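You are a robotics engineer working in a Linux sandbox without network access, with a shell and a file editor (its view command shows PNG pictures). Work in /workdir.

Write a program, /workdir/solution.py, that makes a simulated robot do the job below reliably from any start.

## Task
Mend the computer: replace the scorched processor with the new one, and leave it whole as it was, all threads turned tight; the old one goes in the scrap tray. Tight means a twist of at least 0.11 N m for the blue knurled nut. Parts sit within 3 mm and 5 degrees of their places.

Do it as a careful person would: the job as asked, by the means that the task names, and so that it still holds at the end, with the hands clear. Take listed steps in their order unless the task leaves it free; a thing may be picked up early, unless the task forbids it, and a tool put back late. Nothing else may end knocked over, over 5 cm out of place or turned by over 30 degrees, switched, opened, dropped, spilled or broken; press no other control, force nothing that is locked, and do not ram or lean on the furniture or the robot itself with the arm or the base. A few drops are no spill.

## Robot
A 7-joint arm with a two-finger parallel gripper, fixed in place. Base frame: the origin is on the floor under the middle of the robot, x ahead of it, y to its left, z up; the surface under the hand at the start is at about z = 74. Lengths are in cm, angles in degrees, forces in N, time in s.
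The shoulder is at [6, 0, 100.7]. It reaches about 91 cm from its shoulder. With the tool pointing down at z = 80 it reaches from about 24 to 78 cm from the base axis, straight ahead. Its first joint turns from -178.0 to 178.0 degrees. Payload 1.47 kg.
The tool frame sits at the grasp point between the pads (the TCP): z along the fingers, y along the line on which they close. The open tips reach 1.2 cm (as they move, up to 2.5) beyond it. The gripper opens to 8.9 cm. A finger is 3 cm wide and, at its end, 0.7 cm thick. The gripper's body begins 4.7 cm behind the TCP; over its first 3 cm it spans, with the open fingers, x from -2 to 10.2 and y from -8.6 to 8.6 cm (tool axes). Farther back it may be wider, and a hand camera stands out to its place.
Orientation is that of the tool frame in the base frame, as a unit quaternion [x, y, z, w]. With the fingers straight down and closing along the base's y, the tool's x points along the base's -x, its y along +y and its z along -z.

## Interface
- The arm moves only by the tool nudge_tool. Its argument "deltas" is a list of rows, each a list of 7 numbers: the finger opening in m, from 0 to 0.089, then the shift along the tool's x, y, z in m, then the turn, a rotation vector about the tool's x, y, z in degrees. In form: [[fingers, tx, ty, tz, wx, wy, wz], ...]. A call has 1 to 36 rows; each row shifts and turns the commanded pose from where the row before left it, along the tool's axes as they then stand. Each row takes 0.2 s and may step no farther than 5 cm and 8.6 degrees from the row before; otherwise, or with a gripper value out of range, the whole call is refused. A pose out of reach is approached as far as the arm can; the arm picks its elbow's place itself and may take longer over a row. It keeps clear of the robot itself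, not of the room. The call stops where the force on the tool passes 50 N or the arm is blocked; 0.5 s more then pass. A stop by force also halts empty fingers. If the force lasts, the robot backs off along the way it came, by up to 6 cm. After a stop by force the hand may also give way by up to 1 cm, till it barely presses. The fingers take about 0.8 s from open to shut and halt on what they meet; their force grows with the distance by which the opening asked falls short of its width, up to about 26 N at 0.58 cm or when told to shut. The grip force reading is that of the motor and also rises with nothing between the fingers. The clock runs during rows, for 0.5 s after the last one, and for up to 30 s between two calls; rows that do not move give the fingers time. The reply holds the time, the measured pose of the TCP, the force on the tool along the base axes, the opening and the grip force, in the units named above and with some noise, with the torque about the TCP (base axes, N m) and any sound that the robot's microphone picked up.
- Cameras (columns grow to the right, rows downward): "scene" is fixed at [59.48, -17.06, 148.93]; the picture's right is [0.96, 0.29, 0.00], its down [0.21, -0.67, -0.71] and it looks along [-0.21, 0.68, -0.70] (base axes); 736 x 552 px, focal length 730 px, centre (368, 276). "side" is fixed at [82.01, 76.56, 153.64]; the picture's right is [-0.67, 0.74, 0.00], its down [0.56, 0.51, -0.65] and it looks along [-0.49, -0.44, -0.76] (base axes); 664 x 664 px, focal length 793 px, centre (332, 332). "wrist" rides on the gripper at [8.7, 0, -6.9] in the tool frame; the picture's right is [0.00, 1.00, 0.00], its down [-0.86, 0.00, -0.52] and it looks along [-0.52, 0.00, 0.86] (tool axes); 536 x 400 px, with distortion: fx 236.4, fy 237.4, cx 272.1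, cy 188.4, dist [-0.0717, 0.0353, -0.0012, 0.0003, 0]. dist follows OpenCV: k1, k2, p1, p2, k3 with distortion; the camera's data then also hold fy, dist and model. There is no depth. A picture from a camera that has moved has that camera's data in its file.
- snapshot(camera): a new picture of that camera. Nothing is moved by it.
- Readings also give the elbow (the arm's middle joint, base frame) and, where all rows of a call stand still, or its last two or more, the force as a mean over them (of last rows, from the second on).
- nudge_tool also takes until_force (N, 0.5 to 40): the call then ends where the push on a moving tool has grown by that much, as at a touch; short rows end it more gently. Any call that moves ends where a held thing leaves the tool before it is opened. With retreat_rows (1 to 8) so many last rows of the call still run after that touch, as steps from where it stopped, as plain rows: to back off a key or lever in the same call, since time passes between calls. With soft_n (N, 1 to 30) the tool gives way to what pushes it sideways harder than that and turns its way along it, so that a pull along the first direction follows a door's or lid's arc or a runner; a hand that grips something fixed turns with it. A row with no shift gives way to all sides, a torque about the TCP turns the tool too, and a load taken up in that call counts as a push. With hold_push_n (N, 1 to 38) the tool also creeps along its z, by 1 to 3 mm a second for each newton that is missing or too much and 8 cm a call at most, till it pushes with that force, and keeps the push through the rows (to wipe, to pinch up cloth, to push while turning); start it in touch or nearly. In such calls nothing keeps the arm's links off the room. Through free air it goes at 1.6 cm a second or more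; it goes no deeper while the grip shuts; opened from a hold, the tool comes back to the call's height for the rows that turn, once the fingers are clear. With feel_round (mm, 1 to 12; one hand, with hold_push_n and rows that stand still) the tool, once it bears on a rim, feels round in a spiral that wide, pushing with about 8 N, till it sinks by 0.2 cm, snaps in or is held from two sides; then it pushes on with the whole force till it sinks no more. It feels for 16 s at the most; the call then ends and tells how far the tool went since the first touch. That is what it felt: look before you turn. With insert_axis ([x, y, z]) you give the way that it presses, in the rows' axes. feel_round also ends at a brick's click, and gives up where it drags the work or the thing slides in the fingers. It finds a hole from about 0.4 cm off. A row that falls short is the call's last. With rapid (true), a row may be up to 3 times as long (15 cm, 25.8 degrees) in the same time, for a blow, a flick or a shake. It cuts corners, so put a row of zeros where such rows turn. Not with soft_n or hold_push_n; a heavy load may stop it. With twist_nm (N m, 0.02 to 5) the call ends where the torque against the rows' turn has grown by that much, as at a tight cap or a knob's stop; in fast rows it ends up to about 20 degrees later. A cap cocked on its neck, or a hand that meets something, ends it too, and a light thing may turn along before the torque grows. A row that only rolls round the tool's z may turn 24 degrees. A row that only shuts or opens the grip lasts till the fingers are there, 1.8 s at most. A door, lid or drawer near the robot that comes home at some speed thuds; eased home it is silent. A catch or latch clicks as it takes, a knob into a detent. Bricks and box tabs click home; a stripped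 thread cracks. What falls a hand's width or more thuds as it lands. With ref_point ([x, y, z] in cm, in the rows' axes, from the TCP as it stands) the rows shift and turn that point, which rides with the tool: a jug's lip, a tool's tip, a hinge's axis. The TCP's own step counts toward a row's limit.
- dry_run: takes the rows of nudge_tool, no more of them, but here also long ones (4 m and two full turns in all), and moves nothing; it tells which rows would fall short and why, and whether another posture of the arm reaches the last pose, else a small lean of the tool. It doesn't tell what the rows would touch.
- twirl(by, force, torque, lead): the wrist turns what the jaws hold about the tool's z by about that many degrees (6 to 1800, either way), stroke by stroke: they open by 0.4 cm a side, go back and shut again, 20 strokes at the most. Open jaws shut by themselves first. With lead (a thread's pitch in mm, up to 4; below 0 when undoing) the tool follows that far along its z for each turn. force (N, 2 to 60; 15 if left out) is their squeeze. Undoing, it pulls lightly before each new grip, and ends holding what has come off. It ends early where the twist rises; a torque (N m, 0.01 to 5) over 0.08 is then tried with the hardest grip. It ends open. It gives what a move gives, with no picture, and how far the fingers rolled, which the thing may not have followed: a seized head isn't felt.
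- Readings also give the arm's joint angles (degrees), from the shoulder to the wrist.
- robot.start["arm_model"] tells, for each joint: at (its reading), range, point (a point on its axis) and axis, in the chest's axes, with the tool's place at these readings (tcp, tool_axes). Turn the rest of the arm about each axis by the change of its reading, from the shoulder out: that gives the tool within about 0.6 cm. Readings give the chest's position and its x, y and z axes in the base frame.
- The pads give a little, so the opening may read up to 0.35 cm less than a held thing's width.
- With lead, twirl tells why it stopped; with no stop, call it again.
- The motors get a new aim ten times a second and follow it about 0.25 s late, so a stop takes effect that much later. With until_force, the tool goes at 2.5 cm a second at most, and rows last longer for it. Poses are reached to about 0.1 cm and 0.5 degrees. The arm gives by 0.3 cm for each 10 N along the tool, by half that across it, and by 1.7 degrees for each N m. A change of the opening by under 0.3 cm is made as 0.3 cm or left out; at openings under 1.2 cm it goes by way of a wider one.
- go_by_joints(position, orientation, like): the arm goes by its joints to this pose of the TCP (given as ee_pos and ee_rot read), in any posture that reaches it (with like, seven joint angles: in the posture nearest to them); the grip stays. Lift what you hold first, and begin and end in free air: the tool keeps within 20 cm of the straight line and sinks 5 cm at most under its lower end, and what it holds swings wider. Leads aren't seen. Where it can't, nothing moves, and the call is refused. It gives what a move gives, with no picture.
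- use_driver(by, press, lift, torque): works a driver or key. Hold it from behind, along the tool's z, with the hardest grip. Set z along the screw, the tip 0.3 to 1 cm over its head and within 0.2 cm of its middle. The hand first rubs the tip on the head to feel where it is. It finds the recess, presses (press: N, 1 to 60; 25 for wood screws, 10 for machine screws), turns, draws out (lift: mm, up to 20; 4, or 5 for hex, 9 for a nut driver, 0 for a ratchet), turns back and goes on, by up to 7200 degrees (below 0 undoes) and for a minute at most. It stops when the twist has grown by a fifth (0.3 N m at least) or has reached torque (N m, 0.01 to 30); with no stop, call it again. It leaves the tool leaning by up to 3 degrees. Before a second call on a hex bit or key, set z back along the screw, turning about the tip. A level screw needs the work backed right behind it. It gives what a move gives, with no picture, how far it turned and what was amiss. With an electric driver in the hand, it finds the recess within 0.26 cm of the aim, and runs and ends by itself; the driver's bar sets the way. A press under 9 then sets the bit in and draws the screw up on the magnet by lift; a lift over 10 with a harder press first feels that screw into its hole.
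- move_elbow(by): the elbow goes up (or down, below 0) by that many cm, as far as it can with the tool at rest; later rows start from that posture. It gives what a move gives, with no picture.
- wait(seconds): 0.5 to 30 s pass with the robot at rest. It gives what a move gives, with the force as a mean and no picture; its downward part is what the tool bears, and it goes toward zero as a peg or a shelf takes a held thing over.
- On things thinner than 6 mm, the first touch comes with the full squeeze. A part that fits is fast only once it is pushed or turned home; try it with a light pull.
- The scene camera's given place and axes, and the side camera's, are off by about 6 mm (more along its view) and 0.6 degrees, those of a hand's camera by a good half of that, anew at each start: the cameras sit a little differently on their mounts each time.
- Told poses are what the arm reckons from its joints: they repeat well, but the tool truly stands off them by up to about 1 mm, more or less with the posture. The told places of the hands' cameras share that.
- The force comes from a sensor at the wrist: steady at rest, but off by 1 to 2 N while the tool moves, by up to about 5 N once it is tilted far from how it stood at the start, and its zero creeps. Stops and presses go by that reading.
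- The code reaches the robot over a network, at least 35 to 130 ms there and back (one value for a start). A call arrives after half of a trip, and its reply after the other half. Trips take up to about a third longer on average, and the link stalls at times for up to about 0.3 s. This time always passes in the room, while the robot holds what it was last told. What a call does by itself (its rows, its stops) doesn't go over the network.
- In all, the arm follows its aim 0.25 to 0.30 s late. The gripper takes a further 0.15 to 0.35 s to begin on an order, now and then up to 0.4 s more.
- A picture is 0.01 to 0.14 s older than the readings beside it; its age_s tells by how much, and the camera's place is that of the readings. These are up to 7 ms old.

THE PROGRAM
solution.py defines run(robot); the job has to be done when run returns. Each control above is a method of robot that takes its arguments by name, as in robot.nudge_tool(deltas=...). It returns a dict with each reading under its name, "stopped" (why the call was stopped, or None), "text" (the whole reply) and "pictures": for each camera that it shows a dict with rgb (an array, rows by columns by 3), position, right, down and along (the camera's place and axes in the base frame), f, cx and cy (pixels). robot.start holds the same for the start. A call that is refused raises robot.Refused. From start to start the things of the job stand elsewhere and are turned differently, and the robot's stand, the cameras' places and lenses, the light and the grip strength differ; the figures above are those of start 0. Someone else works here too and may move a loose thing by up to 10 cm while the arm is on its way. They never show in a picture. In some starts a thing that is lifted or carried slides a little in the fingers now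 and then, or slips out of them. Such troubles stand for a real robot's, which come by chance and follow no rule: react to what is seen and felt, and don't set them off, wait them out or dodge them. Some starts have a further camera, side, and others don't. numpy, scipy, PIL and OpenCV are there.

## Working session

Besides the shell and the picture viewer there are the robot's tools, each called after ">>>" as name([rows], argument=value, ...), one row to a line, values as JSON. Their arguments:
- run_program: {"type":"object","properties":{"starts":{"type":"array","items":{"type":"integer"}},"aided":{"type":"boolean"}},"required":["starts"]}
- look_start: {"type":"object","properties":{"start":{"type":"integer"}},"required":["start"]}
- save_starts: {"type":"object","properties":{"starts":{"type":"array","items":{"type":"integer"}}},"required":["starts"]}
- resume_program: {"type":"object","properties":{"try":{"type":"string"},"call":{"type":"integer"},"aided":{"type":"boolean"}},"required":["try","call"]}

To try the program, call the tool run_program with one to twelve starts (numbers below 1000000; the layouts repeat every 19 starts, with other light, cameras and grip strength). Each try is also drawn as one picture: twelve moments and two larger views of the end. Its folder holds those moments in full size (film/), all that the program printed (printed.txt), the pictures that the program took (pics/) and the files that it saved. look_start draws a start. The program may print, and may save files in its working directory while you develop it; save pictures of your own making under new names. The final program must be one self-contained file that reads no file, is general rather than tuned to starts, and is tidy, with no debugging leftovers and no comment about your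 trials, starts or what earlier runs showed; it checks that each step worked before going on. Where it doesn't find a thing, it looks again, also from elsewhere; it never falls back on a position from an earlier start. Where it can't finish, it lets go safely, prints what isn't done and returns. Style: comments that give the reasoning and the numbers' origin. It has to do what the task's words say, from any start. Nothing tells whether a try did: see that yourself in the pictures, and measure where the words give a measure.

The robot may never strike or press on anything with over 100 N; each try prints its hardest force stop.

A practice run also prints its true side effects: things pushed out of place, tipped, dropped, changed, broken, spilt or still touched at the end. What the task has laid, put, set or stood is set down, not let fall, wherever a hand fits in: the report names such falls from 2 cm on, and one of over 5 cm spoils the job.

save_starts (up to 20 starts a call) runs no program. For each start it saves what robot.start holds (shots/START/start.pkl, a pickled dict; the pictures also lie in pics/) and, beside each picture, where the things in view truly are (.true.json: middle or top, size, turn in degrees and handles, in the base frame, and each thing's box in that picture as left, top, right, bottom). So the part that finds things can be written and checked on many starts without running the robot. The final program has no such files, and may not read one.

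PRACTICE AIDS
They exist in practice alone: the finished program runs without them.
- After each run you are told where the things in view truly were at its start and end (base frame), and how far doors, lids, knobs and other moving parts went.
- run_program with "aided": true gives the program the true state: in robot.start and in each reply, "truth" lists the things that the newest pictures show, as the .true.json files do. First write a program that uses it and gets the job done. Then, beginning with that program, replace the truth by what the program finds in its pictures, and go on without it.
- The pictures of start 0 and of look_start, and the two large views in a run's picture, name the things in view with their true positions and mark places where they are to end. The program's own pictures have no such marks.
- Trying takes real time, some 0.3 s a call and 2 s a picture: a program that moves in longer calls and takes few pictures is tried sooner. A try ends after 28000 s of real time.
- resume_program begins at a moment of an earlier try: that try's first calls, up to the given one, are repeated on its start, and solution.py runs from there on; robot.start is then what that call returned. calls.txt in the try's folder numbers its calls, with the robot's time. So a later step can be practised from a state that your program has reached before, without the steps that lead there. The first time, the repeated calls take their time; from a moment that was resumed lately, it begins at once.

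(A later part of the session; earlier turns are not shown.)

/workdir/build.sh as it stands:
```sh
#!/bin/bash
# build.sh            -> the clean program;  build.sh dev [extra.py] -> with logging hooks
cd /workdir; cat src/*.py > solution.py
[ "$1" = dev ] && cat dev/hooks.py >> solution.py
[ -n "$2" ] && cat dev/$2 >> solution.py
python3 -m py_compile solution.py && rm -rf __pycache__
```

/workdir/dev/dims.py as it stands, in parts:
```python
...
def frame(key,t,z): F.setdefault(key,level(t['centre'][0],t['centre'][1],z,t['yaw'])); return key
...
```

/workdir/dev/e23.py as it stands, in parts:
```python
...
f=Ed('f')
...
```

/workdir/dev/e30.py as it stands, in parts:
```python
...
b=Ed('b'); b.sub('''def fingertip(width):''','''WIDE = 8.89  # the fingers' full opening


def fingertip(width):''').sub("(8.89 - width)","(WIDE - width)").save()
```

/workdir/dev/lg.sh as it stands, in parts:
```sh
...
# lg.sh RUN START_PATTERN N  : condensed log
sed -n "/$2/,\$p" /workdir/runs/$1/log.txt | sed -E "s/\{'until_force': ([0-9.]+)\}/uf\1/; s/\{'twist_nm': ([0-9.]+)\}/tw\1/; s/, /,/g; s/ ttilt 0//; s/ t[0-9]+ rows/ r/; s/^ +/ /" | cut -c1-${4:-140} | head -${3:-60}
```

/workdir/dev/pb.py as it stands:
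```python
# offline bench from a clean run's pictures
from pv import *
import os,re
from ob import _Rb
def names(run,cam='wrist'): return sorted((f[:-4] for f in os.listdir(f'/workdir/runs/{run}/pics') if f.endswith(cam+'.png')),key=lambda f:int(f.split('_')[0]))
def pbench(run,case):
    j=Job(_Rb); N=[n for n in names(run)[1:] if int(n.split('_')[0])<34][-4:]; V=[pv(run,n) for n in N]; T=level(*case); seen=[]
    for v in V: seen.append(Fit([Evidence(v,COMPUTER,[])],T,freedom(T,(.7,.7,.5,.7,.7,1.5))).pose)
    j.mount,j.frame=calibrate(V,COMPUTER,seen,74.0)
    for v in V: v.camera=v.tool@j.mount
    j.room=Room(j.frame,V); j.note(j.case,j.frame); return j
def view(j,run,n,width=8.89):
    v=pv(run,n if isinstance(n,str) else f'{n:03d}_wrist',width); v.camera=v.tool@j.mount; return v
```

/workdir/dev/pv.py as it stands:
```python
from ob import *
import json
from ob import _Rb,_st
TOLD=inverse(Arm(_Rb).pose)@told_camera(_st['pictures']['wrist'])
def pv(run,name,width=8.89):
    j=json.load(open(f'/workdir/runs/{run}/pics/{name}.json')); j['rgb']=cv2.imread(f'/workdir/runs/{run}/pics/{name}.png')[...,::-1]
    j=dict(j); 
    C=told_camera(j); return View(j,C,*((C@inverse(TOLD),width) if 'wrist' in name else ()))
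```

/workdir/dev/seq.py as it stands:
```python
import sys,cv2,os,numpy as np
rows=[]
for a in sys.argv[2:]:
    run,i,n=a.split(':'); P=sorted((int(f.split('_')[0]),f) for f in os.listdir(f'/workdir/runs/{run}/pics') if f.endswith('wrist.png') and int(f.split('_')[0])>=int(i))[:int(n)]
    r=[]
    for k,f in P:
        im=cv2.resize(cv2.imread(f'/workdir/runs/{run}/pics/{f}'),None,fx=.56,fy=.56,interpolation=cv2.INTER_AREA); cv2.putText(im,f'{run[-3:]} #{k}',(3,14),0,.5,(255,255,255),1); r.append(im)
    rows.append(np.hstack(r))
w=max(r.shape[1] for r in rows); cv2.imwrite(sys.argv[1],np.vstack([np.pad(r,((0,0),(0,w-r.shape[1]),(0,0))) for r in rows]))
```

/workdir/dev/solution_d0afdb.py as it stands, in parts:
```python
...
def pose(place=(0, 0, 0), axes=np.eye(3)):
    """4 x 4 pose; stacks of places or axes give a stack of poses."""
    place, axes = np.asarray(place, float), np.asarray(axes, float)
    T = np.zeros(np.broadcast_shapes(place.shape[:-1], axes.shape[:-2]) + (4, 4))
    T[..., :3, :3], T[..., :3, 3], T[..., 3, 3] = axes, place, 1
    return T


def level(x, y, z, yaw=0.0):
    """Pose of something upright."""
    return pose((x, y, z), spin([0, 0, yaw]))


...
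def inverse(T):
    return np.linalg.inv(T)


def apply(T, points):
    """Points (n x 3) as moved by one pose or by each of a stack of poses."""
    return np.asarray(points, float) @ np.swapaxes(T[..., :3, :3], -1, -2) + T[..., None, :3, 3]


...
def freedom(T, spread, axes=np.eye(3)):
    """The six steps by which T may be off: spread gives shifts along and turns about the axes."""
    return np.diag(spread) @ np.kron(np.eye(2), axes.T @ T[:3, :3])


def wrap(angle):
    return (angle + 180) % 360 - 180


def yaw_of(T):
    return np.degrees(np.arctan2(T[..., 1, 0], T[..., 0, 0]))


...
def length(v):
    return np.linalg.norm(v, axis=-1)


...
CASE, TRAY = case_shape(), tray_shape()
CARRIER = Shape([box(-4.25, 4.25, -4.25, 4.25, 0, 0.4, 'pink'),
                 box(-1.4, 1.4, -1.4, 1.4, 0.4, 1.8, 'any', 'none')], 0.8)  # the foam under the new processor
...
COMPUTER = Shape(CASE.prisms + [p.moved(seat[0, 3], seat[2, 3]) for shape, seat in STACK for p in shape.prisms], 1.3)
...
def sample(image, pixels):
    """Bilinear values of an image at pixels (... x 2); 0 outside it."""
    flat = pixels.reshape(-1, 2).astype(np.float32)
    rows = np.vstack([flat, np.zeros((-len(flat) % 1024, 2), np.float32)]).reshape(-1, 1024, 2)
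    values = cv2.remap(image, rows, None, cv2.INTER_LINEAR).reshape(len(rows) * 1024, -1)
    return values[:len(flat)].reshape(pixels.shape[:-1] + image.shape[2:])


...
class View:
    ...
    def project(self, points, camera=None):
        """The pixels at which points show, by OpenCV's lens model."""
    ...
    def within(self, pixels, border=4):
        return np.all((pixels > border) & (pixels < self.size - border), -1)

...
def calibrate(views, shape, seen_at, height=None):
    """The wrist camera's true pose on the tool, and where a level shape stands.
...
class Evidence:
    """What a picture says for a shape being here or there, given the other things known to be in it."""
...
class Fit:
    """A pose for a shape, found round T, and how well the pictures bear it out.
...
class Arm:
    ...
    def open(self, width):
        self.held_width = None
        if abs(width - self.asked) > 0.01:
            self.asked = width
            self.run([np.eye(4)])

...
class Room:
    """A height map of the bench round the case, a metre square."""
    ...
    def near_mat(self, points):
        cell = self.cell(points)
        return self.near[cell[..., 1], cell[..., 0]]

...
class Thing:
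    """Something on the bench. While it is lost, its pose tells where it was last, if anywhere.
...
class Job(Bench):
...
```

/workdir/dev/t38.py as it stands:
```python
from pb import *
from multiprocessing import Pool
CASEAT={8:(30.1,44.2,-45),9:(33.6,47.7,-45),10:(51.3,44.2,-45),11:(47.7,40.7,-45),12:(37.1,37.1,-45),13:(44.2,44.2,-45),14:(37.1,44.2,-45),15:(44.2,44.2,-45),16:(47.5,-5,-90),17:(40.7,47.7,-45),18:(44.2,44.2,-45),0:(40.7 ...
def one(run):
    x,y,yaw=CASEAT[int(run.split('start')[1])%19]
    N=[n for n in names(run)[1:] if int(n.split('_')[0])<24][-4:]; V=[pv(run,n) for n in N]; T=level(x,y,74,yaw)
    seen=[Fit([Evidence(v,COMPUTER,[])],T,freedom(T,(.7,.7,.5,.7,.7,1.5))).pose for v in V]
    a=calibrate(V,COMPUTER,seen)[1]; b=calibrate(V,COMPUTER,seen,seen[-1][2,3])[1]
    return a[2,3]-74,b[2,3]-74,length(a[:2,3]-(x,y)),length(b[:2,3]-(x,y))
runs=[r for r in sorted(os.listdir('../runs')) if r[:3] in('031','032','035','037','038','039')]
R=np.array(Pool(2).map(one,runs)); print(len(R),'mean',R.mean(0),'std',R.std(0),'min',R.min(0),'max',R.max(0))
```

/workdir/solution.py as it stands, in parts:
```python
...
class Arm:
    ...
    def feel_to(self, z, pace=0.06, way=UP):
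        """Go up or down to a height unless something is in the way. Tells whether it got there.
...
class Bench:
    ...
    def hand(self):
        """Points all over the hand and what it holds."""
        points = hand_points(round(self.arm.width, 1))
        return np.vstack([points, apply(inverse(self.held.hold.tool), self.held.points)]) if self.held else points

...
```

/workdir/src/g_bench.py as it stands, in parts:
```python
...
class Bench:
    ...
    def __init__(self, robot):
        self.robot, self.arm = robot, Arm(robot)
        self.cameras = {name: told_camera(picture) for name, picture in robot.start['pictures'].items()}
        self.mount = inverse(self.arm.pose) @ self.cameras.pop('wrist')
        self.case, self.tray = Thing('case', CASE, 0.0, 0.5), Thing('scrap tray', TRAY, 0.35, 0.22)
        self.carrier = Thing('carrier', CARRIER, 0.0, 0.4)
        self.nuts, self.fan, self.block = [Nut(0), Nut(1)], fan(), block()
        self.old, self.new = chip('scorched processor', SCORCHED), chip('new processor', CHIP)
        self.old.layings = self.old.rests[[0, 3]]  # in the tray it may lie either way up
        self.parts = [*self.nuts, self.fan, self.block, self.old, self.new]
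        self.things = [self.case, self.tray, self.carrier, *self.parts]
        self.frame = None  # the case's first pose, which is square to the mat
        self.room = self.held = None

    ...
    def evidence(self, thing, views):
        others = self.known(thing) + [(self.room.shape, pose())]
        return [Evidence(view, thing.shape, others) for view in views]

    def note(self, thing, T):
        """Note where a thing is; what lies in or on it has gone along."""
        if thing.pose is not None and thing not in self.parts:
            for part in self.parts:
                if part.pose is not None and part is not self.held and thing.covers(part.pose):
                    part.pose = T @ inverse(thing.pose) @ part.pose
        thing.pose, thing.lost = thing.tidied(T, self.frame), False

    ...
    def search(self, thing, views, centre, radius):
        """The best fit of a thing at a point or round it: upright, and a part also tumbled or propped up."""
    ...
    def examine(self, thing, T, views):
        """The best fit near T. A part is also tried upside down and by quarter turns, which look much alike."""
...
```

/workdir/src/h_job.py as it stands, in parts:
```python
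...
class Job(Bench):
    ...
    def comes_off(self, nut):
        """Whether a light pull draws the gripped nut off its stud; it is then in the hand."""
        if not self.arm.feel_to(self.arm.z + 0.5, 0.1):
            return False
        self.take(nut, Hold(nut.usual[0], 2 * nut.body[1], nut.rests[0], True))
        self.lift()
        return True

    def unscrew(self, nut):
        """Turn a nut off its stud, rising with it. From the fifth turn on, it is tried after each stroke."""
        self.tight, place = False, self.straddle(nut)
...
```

```bash
cd /workdir && python3 dev/seq.py v/ov.png 042_start279:0:5 042_start279:30:5; cd dev; cat > t39.py <<'E'
from pb import *
run='042_start279'; j=pbench(run,(44.2,44.2,74,-45)); T=level(69.2,36.0,74,-38)
for n in names(run)[1:12]:
    v=view(j,run,n); f=Fit(j.evidence(j.tray,[v]),T,freedom(T,(.3,.3,0,0,0,2)))
    px=v.project(apply(T,[(0,0,.4),(3,0,.4),(0,4.7,2.5)])); ok=v.within(px)
    c=sample(v.image,px)[ok]; L=np.log(c+10)
    print(n,np.round(v.tool[:3,3]),'c%.2f o%.2f s%.2f'%(f.colour,f.outline,f.share),[tuple(np.round(x).astype(int).tolist()) for x in c],np.round(L[:,0]-L[:,1],2),np.round(L[:,2]-L[:,1],2))
E
python3 t39.py
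```

```text
007_wrist [ 44.  43. 102.] c0.54 o0.51 s0.48 [] [] []
011_wrist [48. 41. 89.] c0.00 o0.00 s0.00 [] [] []
015_wrist [41. 41. 90.] c0.03 o0.02 s0.00 [] [] []
018_wrist [40. 48. 89.] c0.33 o0.65 s0.69 [(193, 57, 44), (192, 58, 46), (167, 61, 48)] [1.11 1.08 0.91] [-0.22 -0.19 -0.2 ]
043_wrist [ 44.  44. 102.] c0.64 o0.53 s0.47 [(195, 68, 55), (196, 75, 62)] [0.96 0.88] [-0.19 -0.17]
047_wrist [66. 34. 90.] c1.07 o0.51 s0.44 [(162, 55, 45), (177, 64, 53), (131, 41, 32)] [0.96 0.92 1.03] [-0.18 -0.17 -0.19]
051_wrist [66. 34. 90.] c1.11 o0.45 s0.29 [(145, 54, 44), (168, 62, 51), (129, 44, 36)] [0.88 0.9  0.95] [-0.17 -0.17 -0.16]
055_wrist [66. 34. 90.] c1.08 o0.49 s0.40 [(171, 55, 45), (179, 56, 46), (111, 38, 30)] [1.02 1.06 0.93] [-0.17 -0.17 -0.19]
059_wrist [67. 35. 82.] c1.07 o0.40 s0.32 [(159, 49, 40), (177, 53, 44), (126, 41, 33)] [1.05 1.09 0.98] [-0.17 -0.16 -0.18]
062_wrist [68. 35. 82.] c1.10 o0.37 s0.32 [(109, 36, 29), (117, 38, 30), (99, 32, 25)] [0.94 0.96 0.95] [-0.18 -0.18 -0.19]
066_wrist [67. 35. 83.] c1.06 o0.39 s0.35 [(146, 48, 38), (163, 57, 46), (105, 33, 25)] [0.99 0.95 0.99] [-0.18 -0.18 -0.19]
```

View /workdir/v/ov.png

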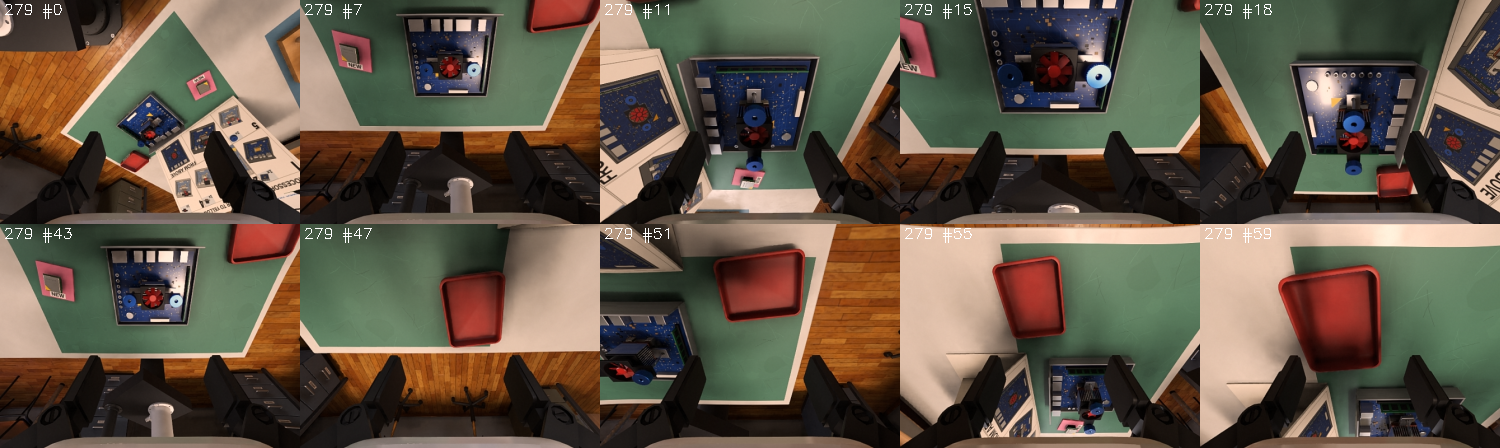

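```bash
cd /workdir/dev; cat > t40.py <<'E'
from pb import *
run='042_start279'; j=pbench(run,(44.2,44.2,74,-45)); T=level(69.2,36.0,74,-38)
for p in j.parts[:-1]: j.note(p,j.frame@p.seat)
print('mount',j.mount[:3,3], 'outline',np.round(apply(inverse(j.frame),j.room.shape.prisms[0].high)[:,:2]).tolist())
d=lambda f:'c%.2f o%.2f s%.2f at %s yaw %.0f'%(f.colour,f.outline,f.share,np.round(f.pose[:3,3],1),yaw_of(f.pose))
print('first',d(j.search(j.tray,[view(j,run,7)],j.frame[:3,3],40)))
print('near',j.room.near_mat(T[None,:3,3]),apply(inverse(j.frame),T[None,:3,3]))
V=[view(j,run,n) for n in (47,51,55)]; C=[view(j,run,n) for n in (59,62,66)]
f=j.search(j.tray,V,np.array([66,34,75.]),14); print('search',d(f))
print('exam',d(j.examine(j.tray,f.pose,C))); print('exam true',d(j.examine(j.tray,T,C)))
E
python3 t40.py; sed -n 14,30p ../runs/042_start279/calls.txt | awk '{printf "%s %s %s; ",$1,$2,substr($4,1,3)}'; python3 -c "
import json
for n in ('018','043','059'): print(json.load(open(f'/workdir/runs/042_start279/pics/{n}_wrist.json'))['position'])"; ls ../runs/042_start279/pics | grep png | sort -n | head -30 | tr '\n' ' '
```

```text
mount [ 8.62 -0.29 -6.82] outline [[32.0, 7.0], [15.0, 16.0], [-25.0, 13.0], [-32.0, 11.0], [-32.0, -21.0], [-31.0, -22.0], [31.0, -22.0], [32.0, -21.0]]
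first c0.50 o0.61 s0.60 at [69.5 36.4 74. ] yaw 142
near [ True] [[23.53 11.88 -0.  ]]
search c1.09 o0.48 s0.37 at [69.2 36.  74. ] yaw -38
exam c1.10 o0.37 s0.17 at [69.1 36.  74. ] yaw -38
exam true c1.10 o0.38 s0.15 at [69.1 35.9 74. ] yaw -38
14 29.4 nud; 15 29.5 sna; 16 31.6 nud; 17 32.4 nud; 18 33.4 nud; 19 41.2 nud; 20 45.8 nud; 21 47.2 nud; 22 48.2 nud; 23 49.0 nud; 24 50.0 nud; 25 50.8 nud; 26 51.8 nud; 27 53.0 nud; 28 53.1 sna; 29 58.3 nud; 30 59.4 go_; [33.89, 54.51, 96.07]
[50.3, 50.37, 108.88]
[73.6, 28.82, 89.38]
000_scene.png 000_side.png 000_wrist.png 001_scene.png 007_wrist.png 011_wrist.png 015_wrist.png 018_wrist.png 035_scene.png 043_wrist.png 047_wrist.png 051_wrist.png 055_wrist.png 059_wrist.png 062_wrist.png 066_wrist.png 072_wrist.png 076_wrist.png 079_wrist.png 083_wrist.png 086_wrist.png 090_wrist.png 093_wrist.png 094_scene.png 097_wrist.png 101_wrist.png 104_wrist.png 108_wrist.png 111_wrist.png 115_wrist.png 
```

```bash
cd /workdir/dev; cat > t41.py <<'E'
from pb import *
from multiprocessing import Pool
import json
d=lambda f:'c%.2f o%.2f s%.2f'%(f.colour,f.outline,f.share)
run='042_start279'; j=pbench(run,(44.2,44.2,74,-45)); T=level(69.2,36.0,74,-38)
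for p in j.parts[:-1]: j.note(p,j.frame@p.seat)
N=[n for n in names(run) if 43<int(n.split('_')[0])<200]; V=[view(j,run,n) for n in N]
trip=[V[i:i+3] for i in range(len(V)-2) if all(89.3<v.tool[2,3]<97 for v in V[i:i+3]) and np.ptp([v.tool[:2,3] for v in V[i:i+3]],axis=0).max()<9 and abs(wrap(yaw_of(V[i].tool)-yaw_of(V[i+2].tool)))>150]
def one(k):
    W=trip[k]; at=W[1].tool[:3,3]
    j.carrier.lost=True; a=j.search(j.tray,W,at,14)
    j.carrier.shape,j.carrier.pose,j.carrier.lost=TRAY,T,False; b=j.search(j.tray,W,at,14)
    return f"{np.round(at)} best {d(a)} err {length(a.pose[:3,3]-T[:3,3]):.1f} | without {d(b)} err {length(b.pose[:3,3]-T[:3,3]):.1f}"
print('\n'.join(Pool(2).map(one,range(len(trip)))))
E
python3 t41.py; cd ..; grep -h "fit\[.*tray" runs/0[23]*/log.txt | sed -E 's/.* c(-?[0-9.]+) o([0-9.]+) s([0-9.]+).*/\1 \2 \3/' | python3 -c "
import sys,numpy as np
a=np.loadtxt(sys.stdin); print(len(a),np.percentile(a,[0,1,5,25,50,100],axis=0).T.round(2))"
```

```text
[66. 34. 90.] best c1.09 o0.47 s0.39 err 0.0 | without c0.32 o0.48 s0.36 err 0.0
[64. 36. 90.] best c1.09 o0.51 s0.29 err 0.1 | without c0.32 o0.50 s0.30 err 0.1
[63. 38. 90.] best c1.07 o0.53 s0.32 err 0.1 | without c0.31 o0.53 s0.32 err 0.1
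[21. 49. 90.] best c-0.13 o0.30 s0.16 err 49.0 | without c-0.13 o0.30 s0.16 err 49.0
[35. 35. 90.] best c-0.23 o0.25 s0.25 err 42.4 | without c-0.23 o0.25 s0.25 err 42.4
[49. 21. 90.] best c-0.28 o0.24 s0.26 err 40.2 | without c-0.28 o0.24 s0.26 err 40.2
[34. 62. 90.] best c-0.06 o0.16 s0.13 err 51.4 | without c-0.06 o0.16 s0.13 err 51.4
[48. 48. 90.] best c-0.08 o0.37 s0.42 err 21.6 | without c-0.08 o0.37 s0.42 err 21.6
[66. 34. 90.] best c1.09 o0.47 s0.37 err 0.0 | without c0.32 o0.48 s0.34 err 0.1
507 [[0.51 0.53 0.67 0.84 0.89 1.06]
 [0.34 0.36 0.42 0.48 0.52 0.59]
 [0.25 0.32 0.39 0.47 0.51 0.65]]
```

```bash
cd /workdir/dev; cat > t42.py <<'E'
from pb import *
from multiprocessing import Pool
exec([l for l in open('t38.py') if l.startswith('CASEAT')][0])
def one(run):
    try:
        x,y,yaw=CASEAT[int(run.split('start')[1])%19]
        A=names(run); nn=lambda n:int(n.split('_')[0])
        j=Job(_Rb); V=[pv(run,n) for n in A[1:5]]; T=level(x,y,74,yaw)
        seen=[Fit([Evidence(v,COMPUTER,[])],T,freedom(T,(.7,.7,.5,.7,.7,1.5))).pose for v in V]
        j.mount,j.frame=calibrate(V,COMPUTER,seen,74.0)
        for v in V: v.camera=v.tool@j.mount
        j.room=Room(j.frame,V); j.note(j.case,j.frame)
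        f0=j.search(j.carrier,V[:1],j.frame[:3,3],40)
        W=[view(j,run,n) for n in A[5:12]]
        f1=j.search(j.carrier,W[1:4],f0.pose[:3,3],14); f2=j.examine(j.carrier,f1.pose,W[4:7])
        if abs(W[1].tool[2,3]-90)>1 or length((W[5].tool-f0.pose)[:2,3])>9: return None
        return [f0.colour,f0.share,f1.colour,f1.share,f2.colour,f2.share,length(f0.pose[:3,3]-f2.pose[:3,3])]
    except Exception as e: print(run,e)
from ob import _Rb
runs=[r for r in sorted(os.listdir('../runs')) if r[:3] in('032','035','037','038','039','042')]
R=np.array([r for r in Pool(2).map(one,runs) if r]); print(len(R)); print(np.percentile(R,[0,3,10,50,100],axis=0).round(2))
E
timeout 570 python3 t42.py
```

```text
70
[[0.44 0.56 0.77 0.61 0.77 0.5  0.01]
 [0.48 0.59 0.77 0.66 0.77 0.54 0.02]
 [0.72 0.64 0.78 0.68 0.79 0.57 0.03]
 [0.77 0.69 0.81 0.75 0.8  0.66 0.06]
 [0.9  0.8  0.87 0.86 0.87 0.74 0.22]]
```

```bash
cd /workdir && python3 - <<'E'
p='src/g_bench.py'; s=open(p).read()
a='''        self.case, self.tray = Thing('case', CASE, 0.0, 0.5), Thing('scrap tray', TRAY, 0.35, 0.22)
        self.carrier = Thing('carrier', CARRIER, 0.0, 0.4)
'''
b='''        self.case, self.carrier = Thing('case', CASE, 0.0, 0.5), Thing('carrier', CARRIER, 0.0, 0.3)
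        self.tray = Thing('scrap tray', TRAY, 0.35, 0.0)  # its rounded rim makes poor edges, but its red is unique
'''
assert a in s; s=s.replace(a,b)
open(p,'w').write(s)
E
./build.sh dev
```

```text
(no output)
```

>>> run_program(starts=[279,272,273,276,282], aided=true)

```text
start 279: the program ran to its end; ended at 1356 s after 770 calls; force stops 0; side effects: none; picture: runs/043_start279/film.png
truly, at the start (base frame, cm): new processor middle [28.2, 62.9, 76.1], turned -58.0 degrees; finned cooling block middle [44.2, 44.2, 78.7], turned -45.0 degrees; processor fan middle [44.2, 44.2, 81.3], turned -45.0 degrees; blue knurled nut middle [40.9, 47.4, 83.0], turned -45.0 degrees; blue knurled nut middle [47.4, 40.9, 83.0], turned -45.0 degrees; scrap tray top [69.2, 36.0, 74.4], turned -38.0 degrees; processor carrier middle [28.2, 62.9, 74.9], turned -58.0 degrees; open computer case middle [44.2, 44.2, 78.6], turned -45.0 degrees
truly, at the end (base frame, cm): new processor middle [44.2, 44.1, 76.8], turned -45.0 degrees; finned cooling block middle [44.1, 44.1, 78.7], turned -45.0 degrees; processor fan middle [44.2, 44.1, 81.3], turned -45.0 degrees; blue knurled nut middle [40.9, 47.4, 83.0], turned -141.0 degrees; blue knurled nut middle [47.4, 40.9, 83.0], turned -131.0 degrees; scorched processor middle [69.2, 35.9, 74.7], turned -105.0 degrees; scrap tray top [69.2, 36.0, 74.4], turned -38.0 degrees; open computer case middle [44.2, 44.1, 78.6], turned -45.0 degrees; computer leaflet middle [53.7, 68.1, 87.3], turned -44.0 degrees; processor carrier middle [28.2, 62.9, 74.9], turned -58.0 degrees; scrap tray middle [69.2, 36.0, 75.2], turned -38.0 degrees
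#350 Mishap: the cooling block is not where it was.
Done: the computer is mended; its nuts took 0.28 and 0.16 N m.
calls 770 time 1355.9

start 272: the program ran to its end; ended at 1226 s after 752 calls; force stops 0; side effects: none; picture: runs/043_start272/film.png
truly, at the start (base frame, cm): new processor middle [36.5, 46.6, 76.1], turned -62.0 degrees; finned cooling block middle [44.2, 30.1, 78.7], turned -45.0 degrees; processor fan middle [44.2, 30.1, 81.3], turned -45.0 degrees; blue knurled nut middle [40.9, 33.3, 83.0], turned -45.0 degrees; blue knurled nut middle [47.4, 26.8, 83.0], turned -45.0 degrees; scrap tray top [58.5, 10.7, 74.4], turned -21.0 degrees; spacer tube middle [13.0, 73.5, 79.0], turned -45.0 degrees; processor carrier middle [36.5, 46.6, 74.9], turned -62.0 degrees; bronze bush middle [7.9, 78.6, 76.1], turned -45.0 degrees; magnet rotor middle [17.0, 83.2, 79.6], turned -45.0 degrees
truly, at the end (base frame, cm): new processor middle [44.2, 30.0, 76.8], turned -45.0 degrees; finned cooling block middle [44.2, 30.1, 78.7], turned -45.0 degrees; processor fan middle [44.2, 30.0, 81.3], turned -46.0 degrees; blue knurled nut middle [41.0, 33.3, 83.0], turned -146.0 degrees; blue knurled nut middle [47.4, 26.8, 83.0], turned -3.0 degrees; scorched processor middle [57.4, 10.8, 74.7], turned -75.0 degrees; scrap tray top [58.5, 10.7, 74.4], turned -21.0 degrees; open computer case middle [44.2, 30.0, 78.6], turned -45.0 degrees; processor carrier middle [36.5, 46.6, 74.9], turned -62.0 degrees; computer leaflet middle [64.8, 48.7, 87.3], turned -51.0 degrees; scrap tray middle [58.5, 10.7, 75.2], turned -21.0 degrees
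Done: the computer is mended; its nuts took 0.20 and 0.17 N m.
calls 752 time 1226.1

start 273: the program ran to its end; ended at 1263 s after 760 calls; force stops 0; side effects: none; picture: runs/043_start273/film.png
truly, at the start (base frame, cm): new processor middle [30.2, 61.8, 76.1], turned -44.0 degrees; finned cooling block middle [33.6, 40.7, 78.7], turned -45.0 degrees; processor fan middle [33.6, 40.7, 81.3], turned -45.0 degrees; blue knurled nut middle [30.3, 43.9, 83.0], turned -45.0 degrees; blue knurled nut middle [36.8, 37.4, 83.0], turned -45.0 degrees; scrap tray top [44.6, 21.4, 74.4], turned -85.0 degrees; scrap tray middle [44.6, 21.4, 75.2], turned -85.0 degrees; open computer case middle [33.6, 40.7, 78.6], turned -45.0 degrees
truly, at the end (base frame, cm): new processor middle [33.6, 40.7, 76.8], turned -45.0 degrees; finned cooling block middle [33.6, 40.7, 78.7], turned -45.0 degrees; processor fan middle [33.6, 40.7, 81.3], turned -45.0 degrees; blue knurled nut middle [30.3, 43.9, 83.0], turned -12.0 degrees; blue knurled nut middle [36.8, 37.4, 83.0], turned -140.0 degrees; scorched processor middle [44.5, 21.5, 74.7], turned -165.0 degrees; scrap tray top [44.6, 21.4, 74.4], turned -85.0 degrees; open computer case middle [33.6, 40.6, 78.6], turned -45.0 degrees; processor carrier middle [30.2, 61.9, 74.9], turned -44.0 degrees; scrap tray middle [44.6, 21.4, 75.2], turned -85.0 degrees; computer leaflet middle [55.4, 61.3, 87.3], turned -41.0 degrees
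#380 Mishap: the fan was missed by the fingers.
Done: the computer is mended; its nuts took 0.23 and 0.18 N m.
calls 760 time 1263.1

start 276: the program ran to its end; ended at 1279 s after 715 calls; force stops 0; side effects: none; picture: runs/043_start276/film.png
truly, at the start (base frame, cm): new processor middle [40.0, 62.4, 76.1], turned -72.0 degrees; finned cooling block middle [51.3, 44.2, 78.7], turned -45.0 degrees; processor fan middle [51.3, 44.2, 81.3], turned -45.0 degrees; blue knurled nut middle [48.0, 47.4, 83.0], turned -45.0 degrees; blue knurled nut middle [54.5, 40.9, 83.0], turned -45.0 degrees; scrap tray top [60.8, 25.6, 74.4], turned -41.0 degrees
truly, at the end (base frame, cm): new processor middle [51.3, 44.2, 76.8], turned -45.0 degrees; finned cooling block middle [51.2, 44.2, 78.7], turned -45.0 degrees; processor fan middle [51.2, 44.2, 81.3], turned -45.0 degrees; blue knurled nut middle [48.0, 47.4, 83.0], turned -26.0 degrees; blue knurled nut middle [54.5, 40.9, 83.0], turned -137.0 degrees; scorched processor middle [60.8, 25.7, 74.7], turned -105.0 degrees; scrap tray top [60.8, 25.6, 74.4], turned -41.0 degrees; open computer case middle [51.2, 44.2, 78.6], turned -45.0 degrees; computer leaflet middle [74.6, 60.9, 87.3], turned -34.0 degrees; scrap tray middle [60.8, 25.6, 75.2], turned -41.0 degrees; processor carrier middle [40.0, 62.4, 74.9], turned -72.0 degrees
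Done: the computer is mended; its nuts took 0.29 and 0.17 N m.
calls 715 time 1279.1

start 282: the program ran to its end; ended at 1273 s after 728 calls; force stops 0; side effects: none; picture: runs/043_start282/film.png
truly, at the start (base frame, cm): new processor middle [44.3, 14.0, 76.1], turned -91.0 degrees; finned cooling block middle [47.5, -5.0, 78.7], turned -90.0 degrees; processor fan middle [47.5, -5.0, 81.3], turned -90.0 degrees; blue knurled nut middle [47.5, -0.4, 83.0], turned -90.0 degrees; blue knurled nut middle [47.5, -9.6, 83.0], turned -90.0 degrees; scrap tray top [52.2, -23.7, 74.4], turned -85.0 degrees; processor carrier middle [44.3, 14.0, 74.9], turned -91.0 degrees; spacer tube middle [56.2, 47.8, 79.0], turned -90.0 degrees; bronze bush middle [56.2, 55.0, 76.1], turned -90.0 degrees; magnet rotor middle [65.8, 51.8, 79.6], turned -90.0 degrees; rotor stand middle [62.8, 54.0, 75.7], turned -90.0 degrees; open computer case middle [47.5, -5.0, 78.6], turned -90.0 degrees
truly, at the end (base frame, cm): new processor middle [47.4, -5.1, 76.8], turned -90.0 degrees; finned cooling block middle [47.4, -5.0, 78.7], turned -90.0 degrees; processor fan middle [47.4, -5.0, 81.3], turned -90.0 degrees; blue knurled nut middle [47.4, -0.4, 83.0], turned 174.0 degrees; blue knurled nut middle [47.4, -9.6, 83.0], turned -45.0 degrees; scorched processor middle [52.2, -23.7, 74.7], turned -149.0 degrees; scrap tray top [52.2, -23.7, 74.4], turned -85.0 degrees; open computer case middle [47.4, -5.0, 78.6], turned -90.0 degrees; scrap tray middle [52.2, -23.7, 75.2], turned -85.0 degrees; processor carrier middle [44.3, 14.0, 74.9], turned -91.0 degrees; computer leaflet middle [76.7, -7.9, 87.3], turned -100.0 degrees
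Done: the computer is mended; its nuts took 0.28 and 0.16 N m.
calls 728 time 1272.9
```

```bash
cd /workdir && grep -B9 "^!!" runs/043_start273/log.txt | sed -E "s/\{'until_force': ([0-9.]+)\}/uf\1/; s/; the commanded.*//; s/, /,/g" | cut -c1-130; grep -A22 "^!!" runs/043_start273/log.txt | grep -E "exam|fit.*fan" | cut -c1-170; python3 - <<'E'
import cv2,os,numpy as np
for run in ('042_start276','042_start282'):
    P=sorted((int(f.split('_')[0]),f) for f in os.listdir(f'runs/{run}/pics') if f.endswith('wrist.png'))
    import json
    print(run,' '.join(f"{k}{'*' if json.load(open(f'runs/{run}/pics/{f[:-4]}.json'))['position'][2]>105 else ''}" for k,f in P if k>300))
E
```

```text
  J 51 [44.0,12.0,13.0,120.0,-4.0,48.0,14.0] [34.0,41.0,87.0]
  J 52 [37.0,12.0,19.0,121.0,-5.0,48.0,-76.0] [34.0,41.0,86.0]
  fit[52] case c0.44 o0.83 s0.91 moved [-0.0,0.01,0.0] [0.0,0.0,0.1] err [-0.0,0.0] yaw 0.0 ttilt 0
  exam[52] cooling block c0.74 o0.70 s0.83 scores [2.63,2.63,1.8,1.8,1.12,1.12,0.99,0.99] moved [-0.04,0.06,0.0] [0.1,0.3,-0.0] z 
pick fan #369 t656
  J 53 [46.0,-1.0,30.0,147.0,1.0,34.0,-60.0] [15.0,37.0,81.0]
  fit[53] fan c1.07 o0.56 s0.86 moved [-0.04,-0.01,0.0] [0.0,0.0,0.1] err [-0.03,0.06,0.04] yaw 0.0 ttilt 0
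  settle 4 calls left [-0.05,-0.03,-0.02] [-0.1,0.1,0.2] target [15.07,36.76,78.72]
   #378 t671 rows 9 uf2.5 p[15.13,36.82,76.59] F[-0.5,-0.3,0.1] T0.01 w5.96 g0.0 j7 -52.0 
!! Failed in pick: the fan was missed by the fingers #380 p[15.1,36.8,76.6]
042_start276 301 309 315* 319 326 330 338 344* 348 354 358 372* 375 378 381 389* 392 395 398 401 405 408 412 418 429* 432 435 438 441 445 448 452 457 461 473 492 507* 510 513 516 520 527 531 545* 549 552 555 559 564 568 585* 588 591 594 598 603 608 683* 687 695 699 769* 773 785 798 810 824 841 866 886 889 892 896 899 902 907*
042_start282 302 306 312 317 324 330* 335 342 346 354 360* 364 372 376 384 390* 394 399 404 420* 423 427 430 434 440 445 464* 468 471 474 478 483 487 508* 511 514 518 522 530 534 605* 609 614 618 629* 632 636 639 642 645 648 653* 656 659 662 665 668 672 676 682 686 765* 769 786 798 812 825 844 859 883 886 890 893 896 899 904*
```

```bash
cd /workdir && python3 - <<'E'
import cv2,numpy as np
def row(run,ks,crop):
    r=[]
    for k in ks:
        im=cv2.imread(f'runs/{run}/pics/{k:03d}_wrist.png'); im=cv2.resize(im[crop],(260,240),interpolation=cv2.INTER_CUBIC); cv2.putText(im,f'{run[-3:]} {k}',(3,14),0,.5,(255,255,255),1); r.append(im)
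    return np.hstack(r)
c=np.s_[90:330,140:400]
cv2.imwrite('v/ov.png',np.vstack([row('042_start276',(354,358,375,378,381),c),row('042_start282',(609,614,618,629,632),c)]))
E
grep -A30 "^!!" runs/043_start273/log.txt | grep -E "fan" | cut -c1-150 | head -5
```

```text
!! Failed in pick: the fan was missed by the fingers #380 p[15.1, 36.8, 76.6]
find fan #388 t688
  hunt[57] fan c1.01 o0.55 s0.76 at [10.2, 43.7, 74.9] tilt 0 err [0.03, 0.03, -0.04] yaw 0.3 ttilt 0 1.8s
  hunt[57] fan c1.00 o0.55 s0.76 at [10.2, 43.7, 74.9] tilt 0 err [0.03, 0.03, -0.05] yaw -179.5 ttilt 0 1.8s
  hunt[57] fan c1.01 o0.55 s0.75 at [10.2, 43.7, 74.8] tilt 0 err [0.03, 0.03, -0.05] yaw 0.4 ttilt 0 1.8s
```

View /workdir/v/ov.png

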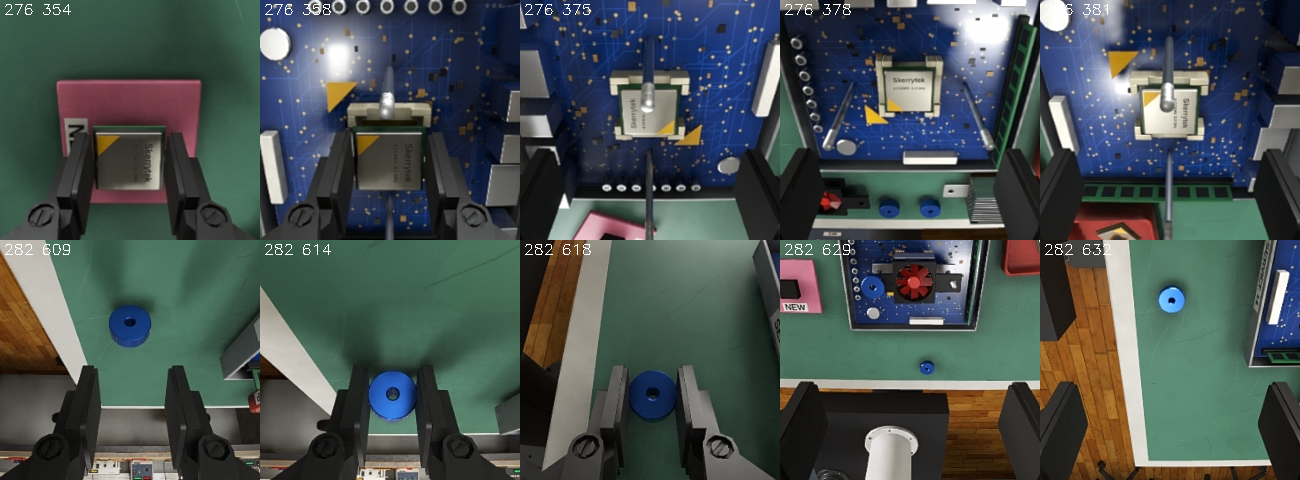

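```bash
cd /workdir && python3 - <<'E'
import cv2,os,numpy as np,json
run='042_start282'
P=sorted((int(f.split('_')[0]),f) for f in os.listdir(f'runs/{run}/pics') if f.endswith('wrist.png'))
print(run,' '.join(f"{k}{'*' if json.load(open(f'runs/{run}/pics/{f[:-4]}.json'))['position'][2]>105 else ''}" for k,f in P if k<335))
E
grep go_by runs/042_start282/calls.txt | awk '{printf "%s ",$1}'; echo; grep go_by runs/043_start282/calls.txt | awk '{printf "%s ",$1}'
```

```text
042_start282 0* 7* 11 15 19 42* 47 50 54 58 62 65 70 132 137 145 151* 156 233* 236 239 242 246 249 252 256 266 271 282* 286 289 292 295 298 302 306 312 317 324 330*
3 30 120 193 239 284 312 340 369 411 453 546 570 594 702 839 
3 30 132 204 230 258 284 332 374 417 512 596 725 
```

```bash
cd /workdir && python3 dev/seq.py v/ov.png 042_start282:151:5 042_start282:246:5; sed -n 120,194p runs/042_start282/calls.txt | awk '{printf "%s:%.1f%s ",$1,$2-p,($4=="snapshot"?"S":""); p=$2}'
```

```text
120:223.1 121:1.2 122:1.7 123:1.0 124:0.1S 125:2.4 126:3.4 127:1.1 128:0.1S 129:1.7 130:1.0 131:2.5 132:2.6 133:0.9 134:1.9 135:2.8 136:1.2 137:2.9 138:0.8 139:2.0 140:2.8 141:1.2 142:2.8 143:0.9 144:1.9 145:2.6 146:1.3 147:2.6 148:0.9 149:1.8 150:2.7 151:1.2 152:2.8 153:0.8 154:1.8 155:2.6 156:1.3 157:2.7 158:0.8 159:2.0 160:2.7 161:1.3 162:2.6 163:0.9 164:2.0 165:2.7 166:1.2 167:2.7 168:0.8 169:2.3 170:2.6 171:1.2 172:1.7 173:2.9 174:0.9 175:1.9 176:2.6 177:1.4 178:1.2 179:2.7 180:0.8 181:2.0 182:2.7 183:1.5 184:1.4 185:1.2 186:2.6 187:0.9 188:1.7 189:1.0 190:1.6 191:0.9 192:4.5 193:1.1 194:1.3 
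```

View /workdir/v/ov.png

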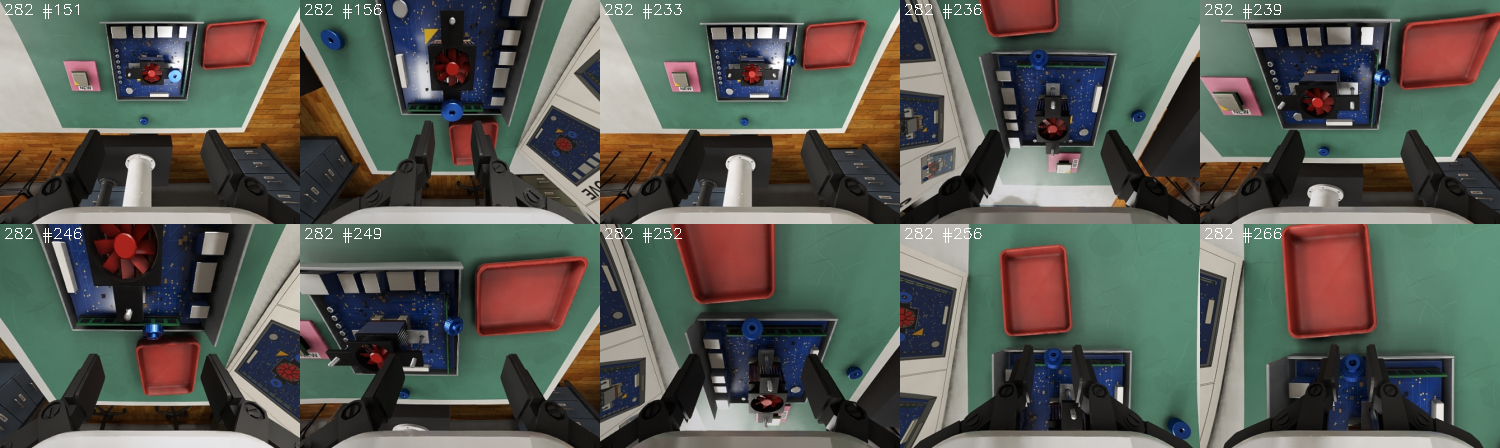

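```bash
cd /workdir && python3 - <<'E'
p='src/h_job.py'; s=open(p).read()
a='''        """Whether a light pull draws the gripped nut off its stud; it is then in the hand."""
        if not self.arm.feel_to(self.arm.z + 0.5, 0.1):
            return False
'''
b='''        """Whether a light pull draws the gripped nut off its stud; it is then in the hand.

        If not, the hand goes back down, for a nut that merely rubs on the stud would topple if let go near its tip.
        """
        z = self.arm.z
        if not self.arm.feel_to(z + 0.5, 0.1):
            self.arm.feel_to(z, 0.1)
            return False
'''
assert a in s; s=s.replace(a,b)
open(p,'w').write(s)
E
./build.sh && python3 dev/unused.py | head -2 && awk 'length>120' solution.py; md5sum solution.py
```

```text
unused ['_']
undefined []
5e414ec0c88b6a7f67c2263b52250e46  solution.py
```

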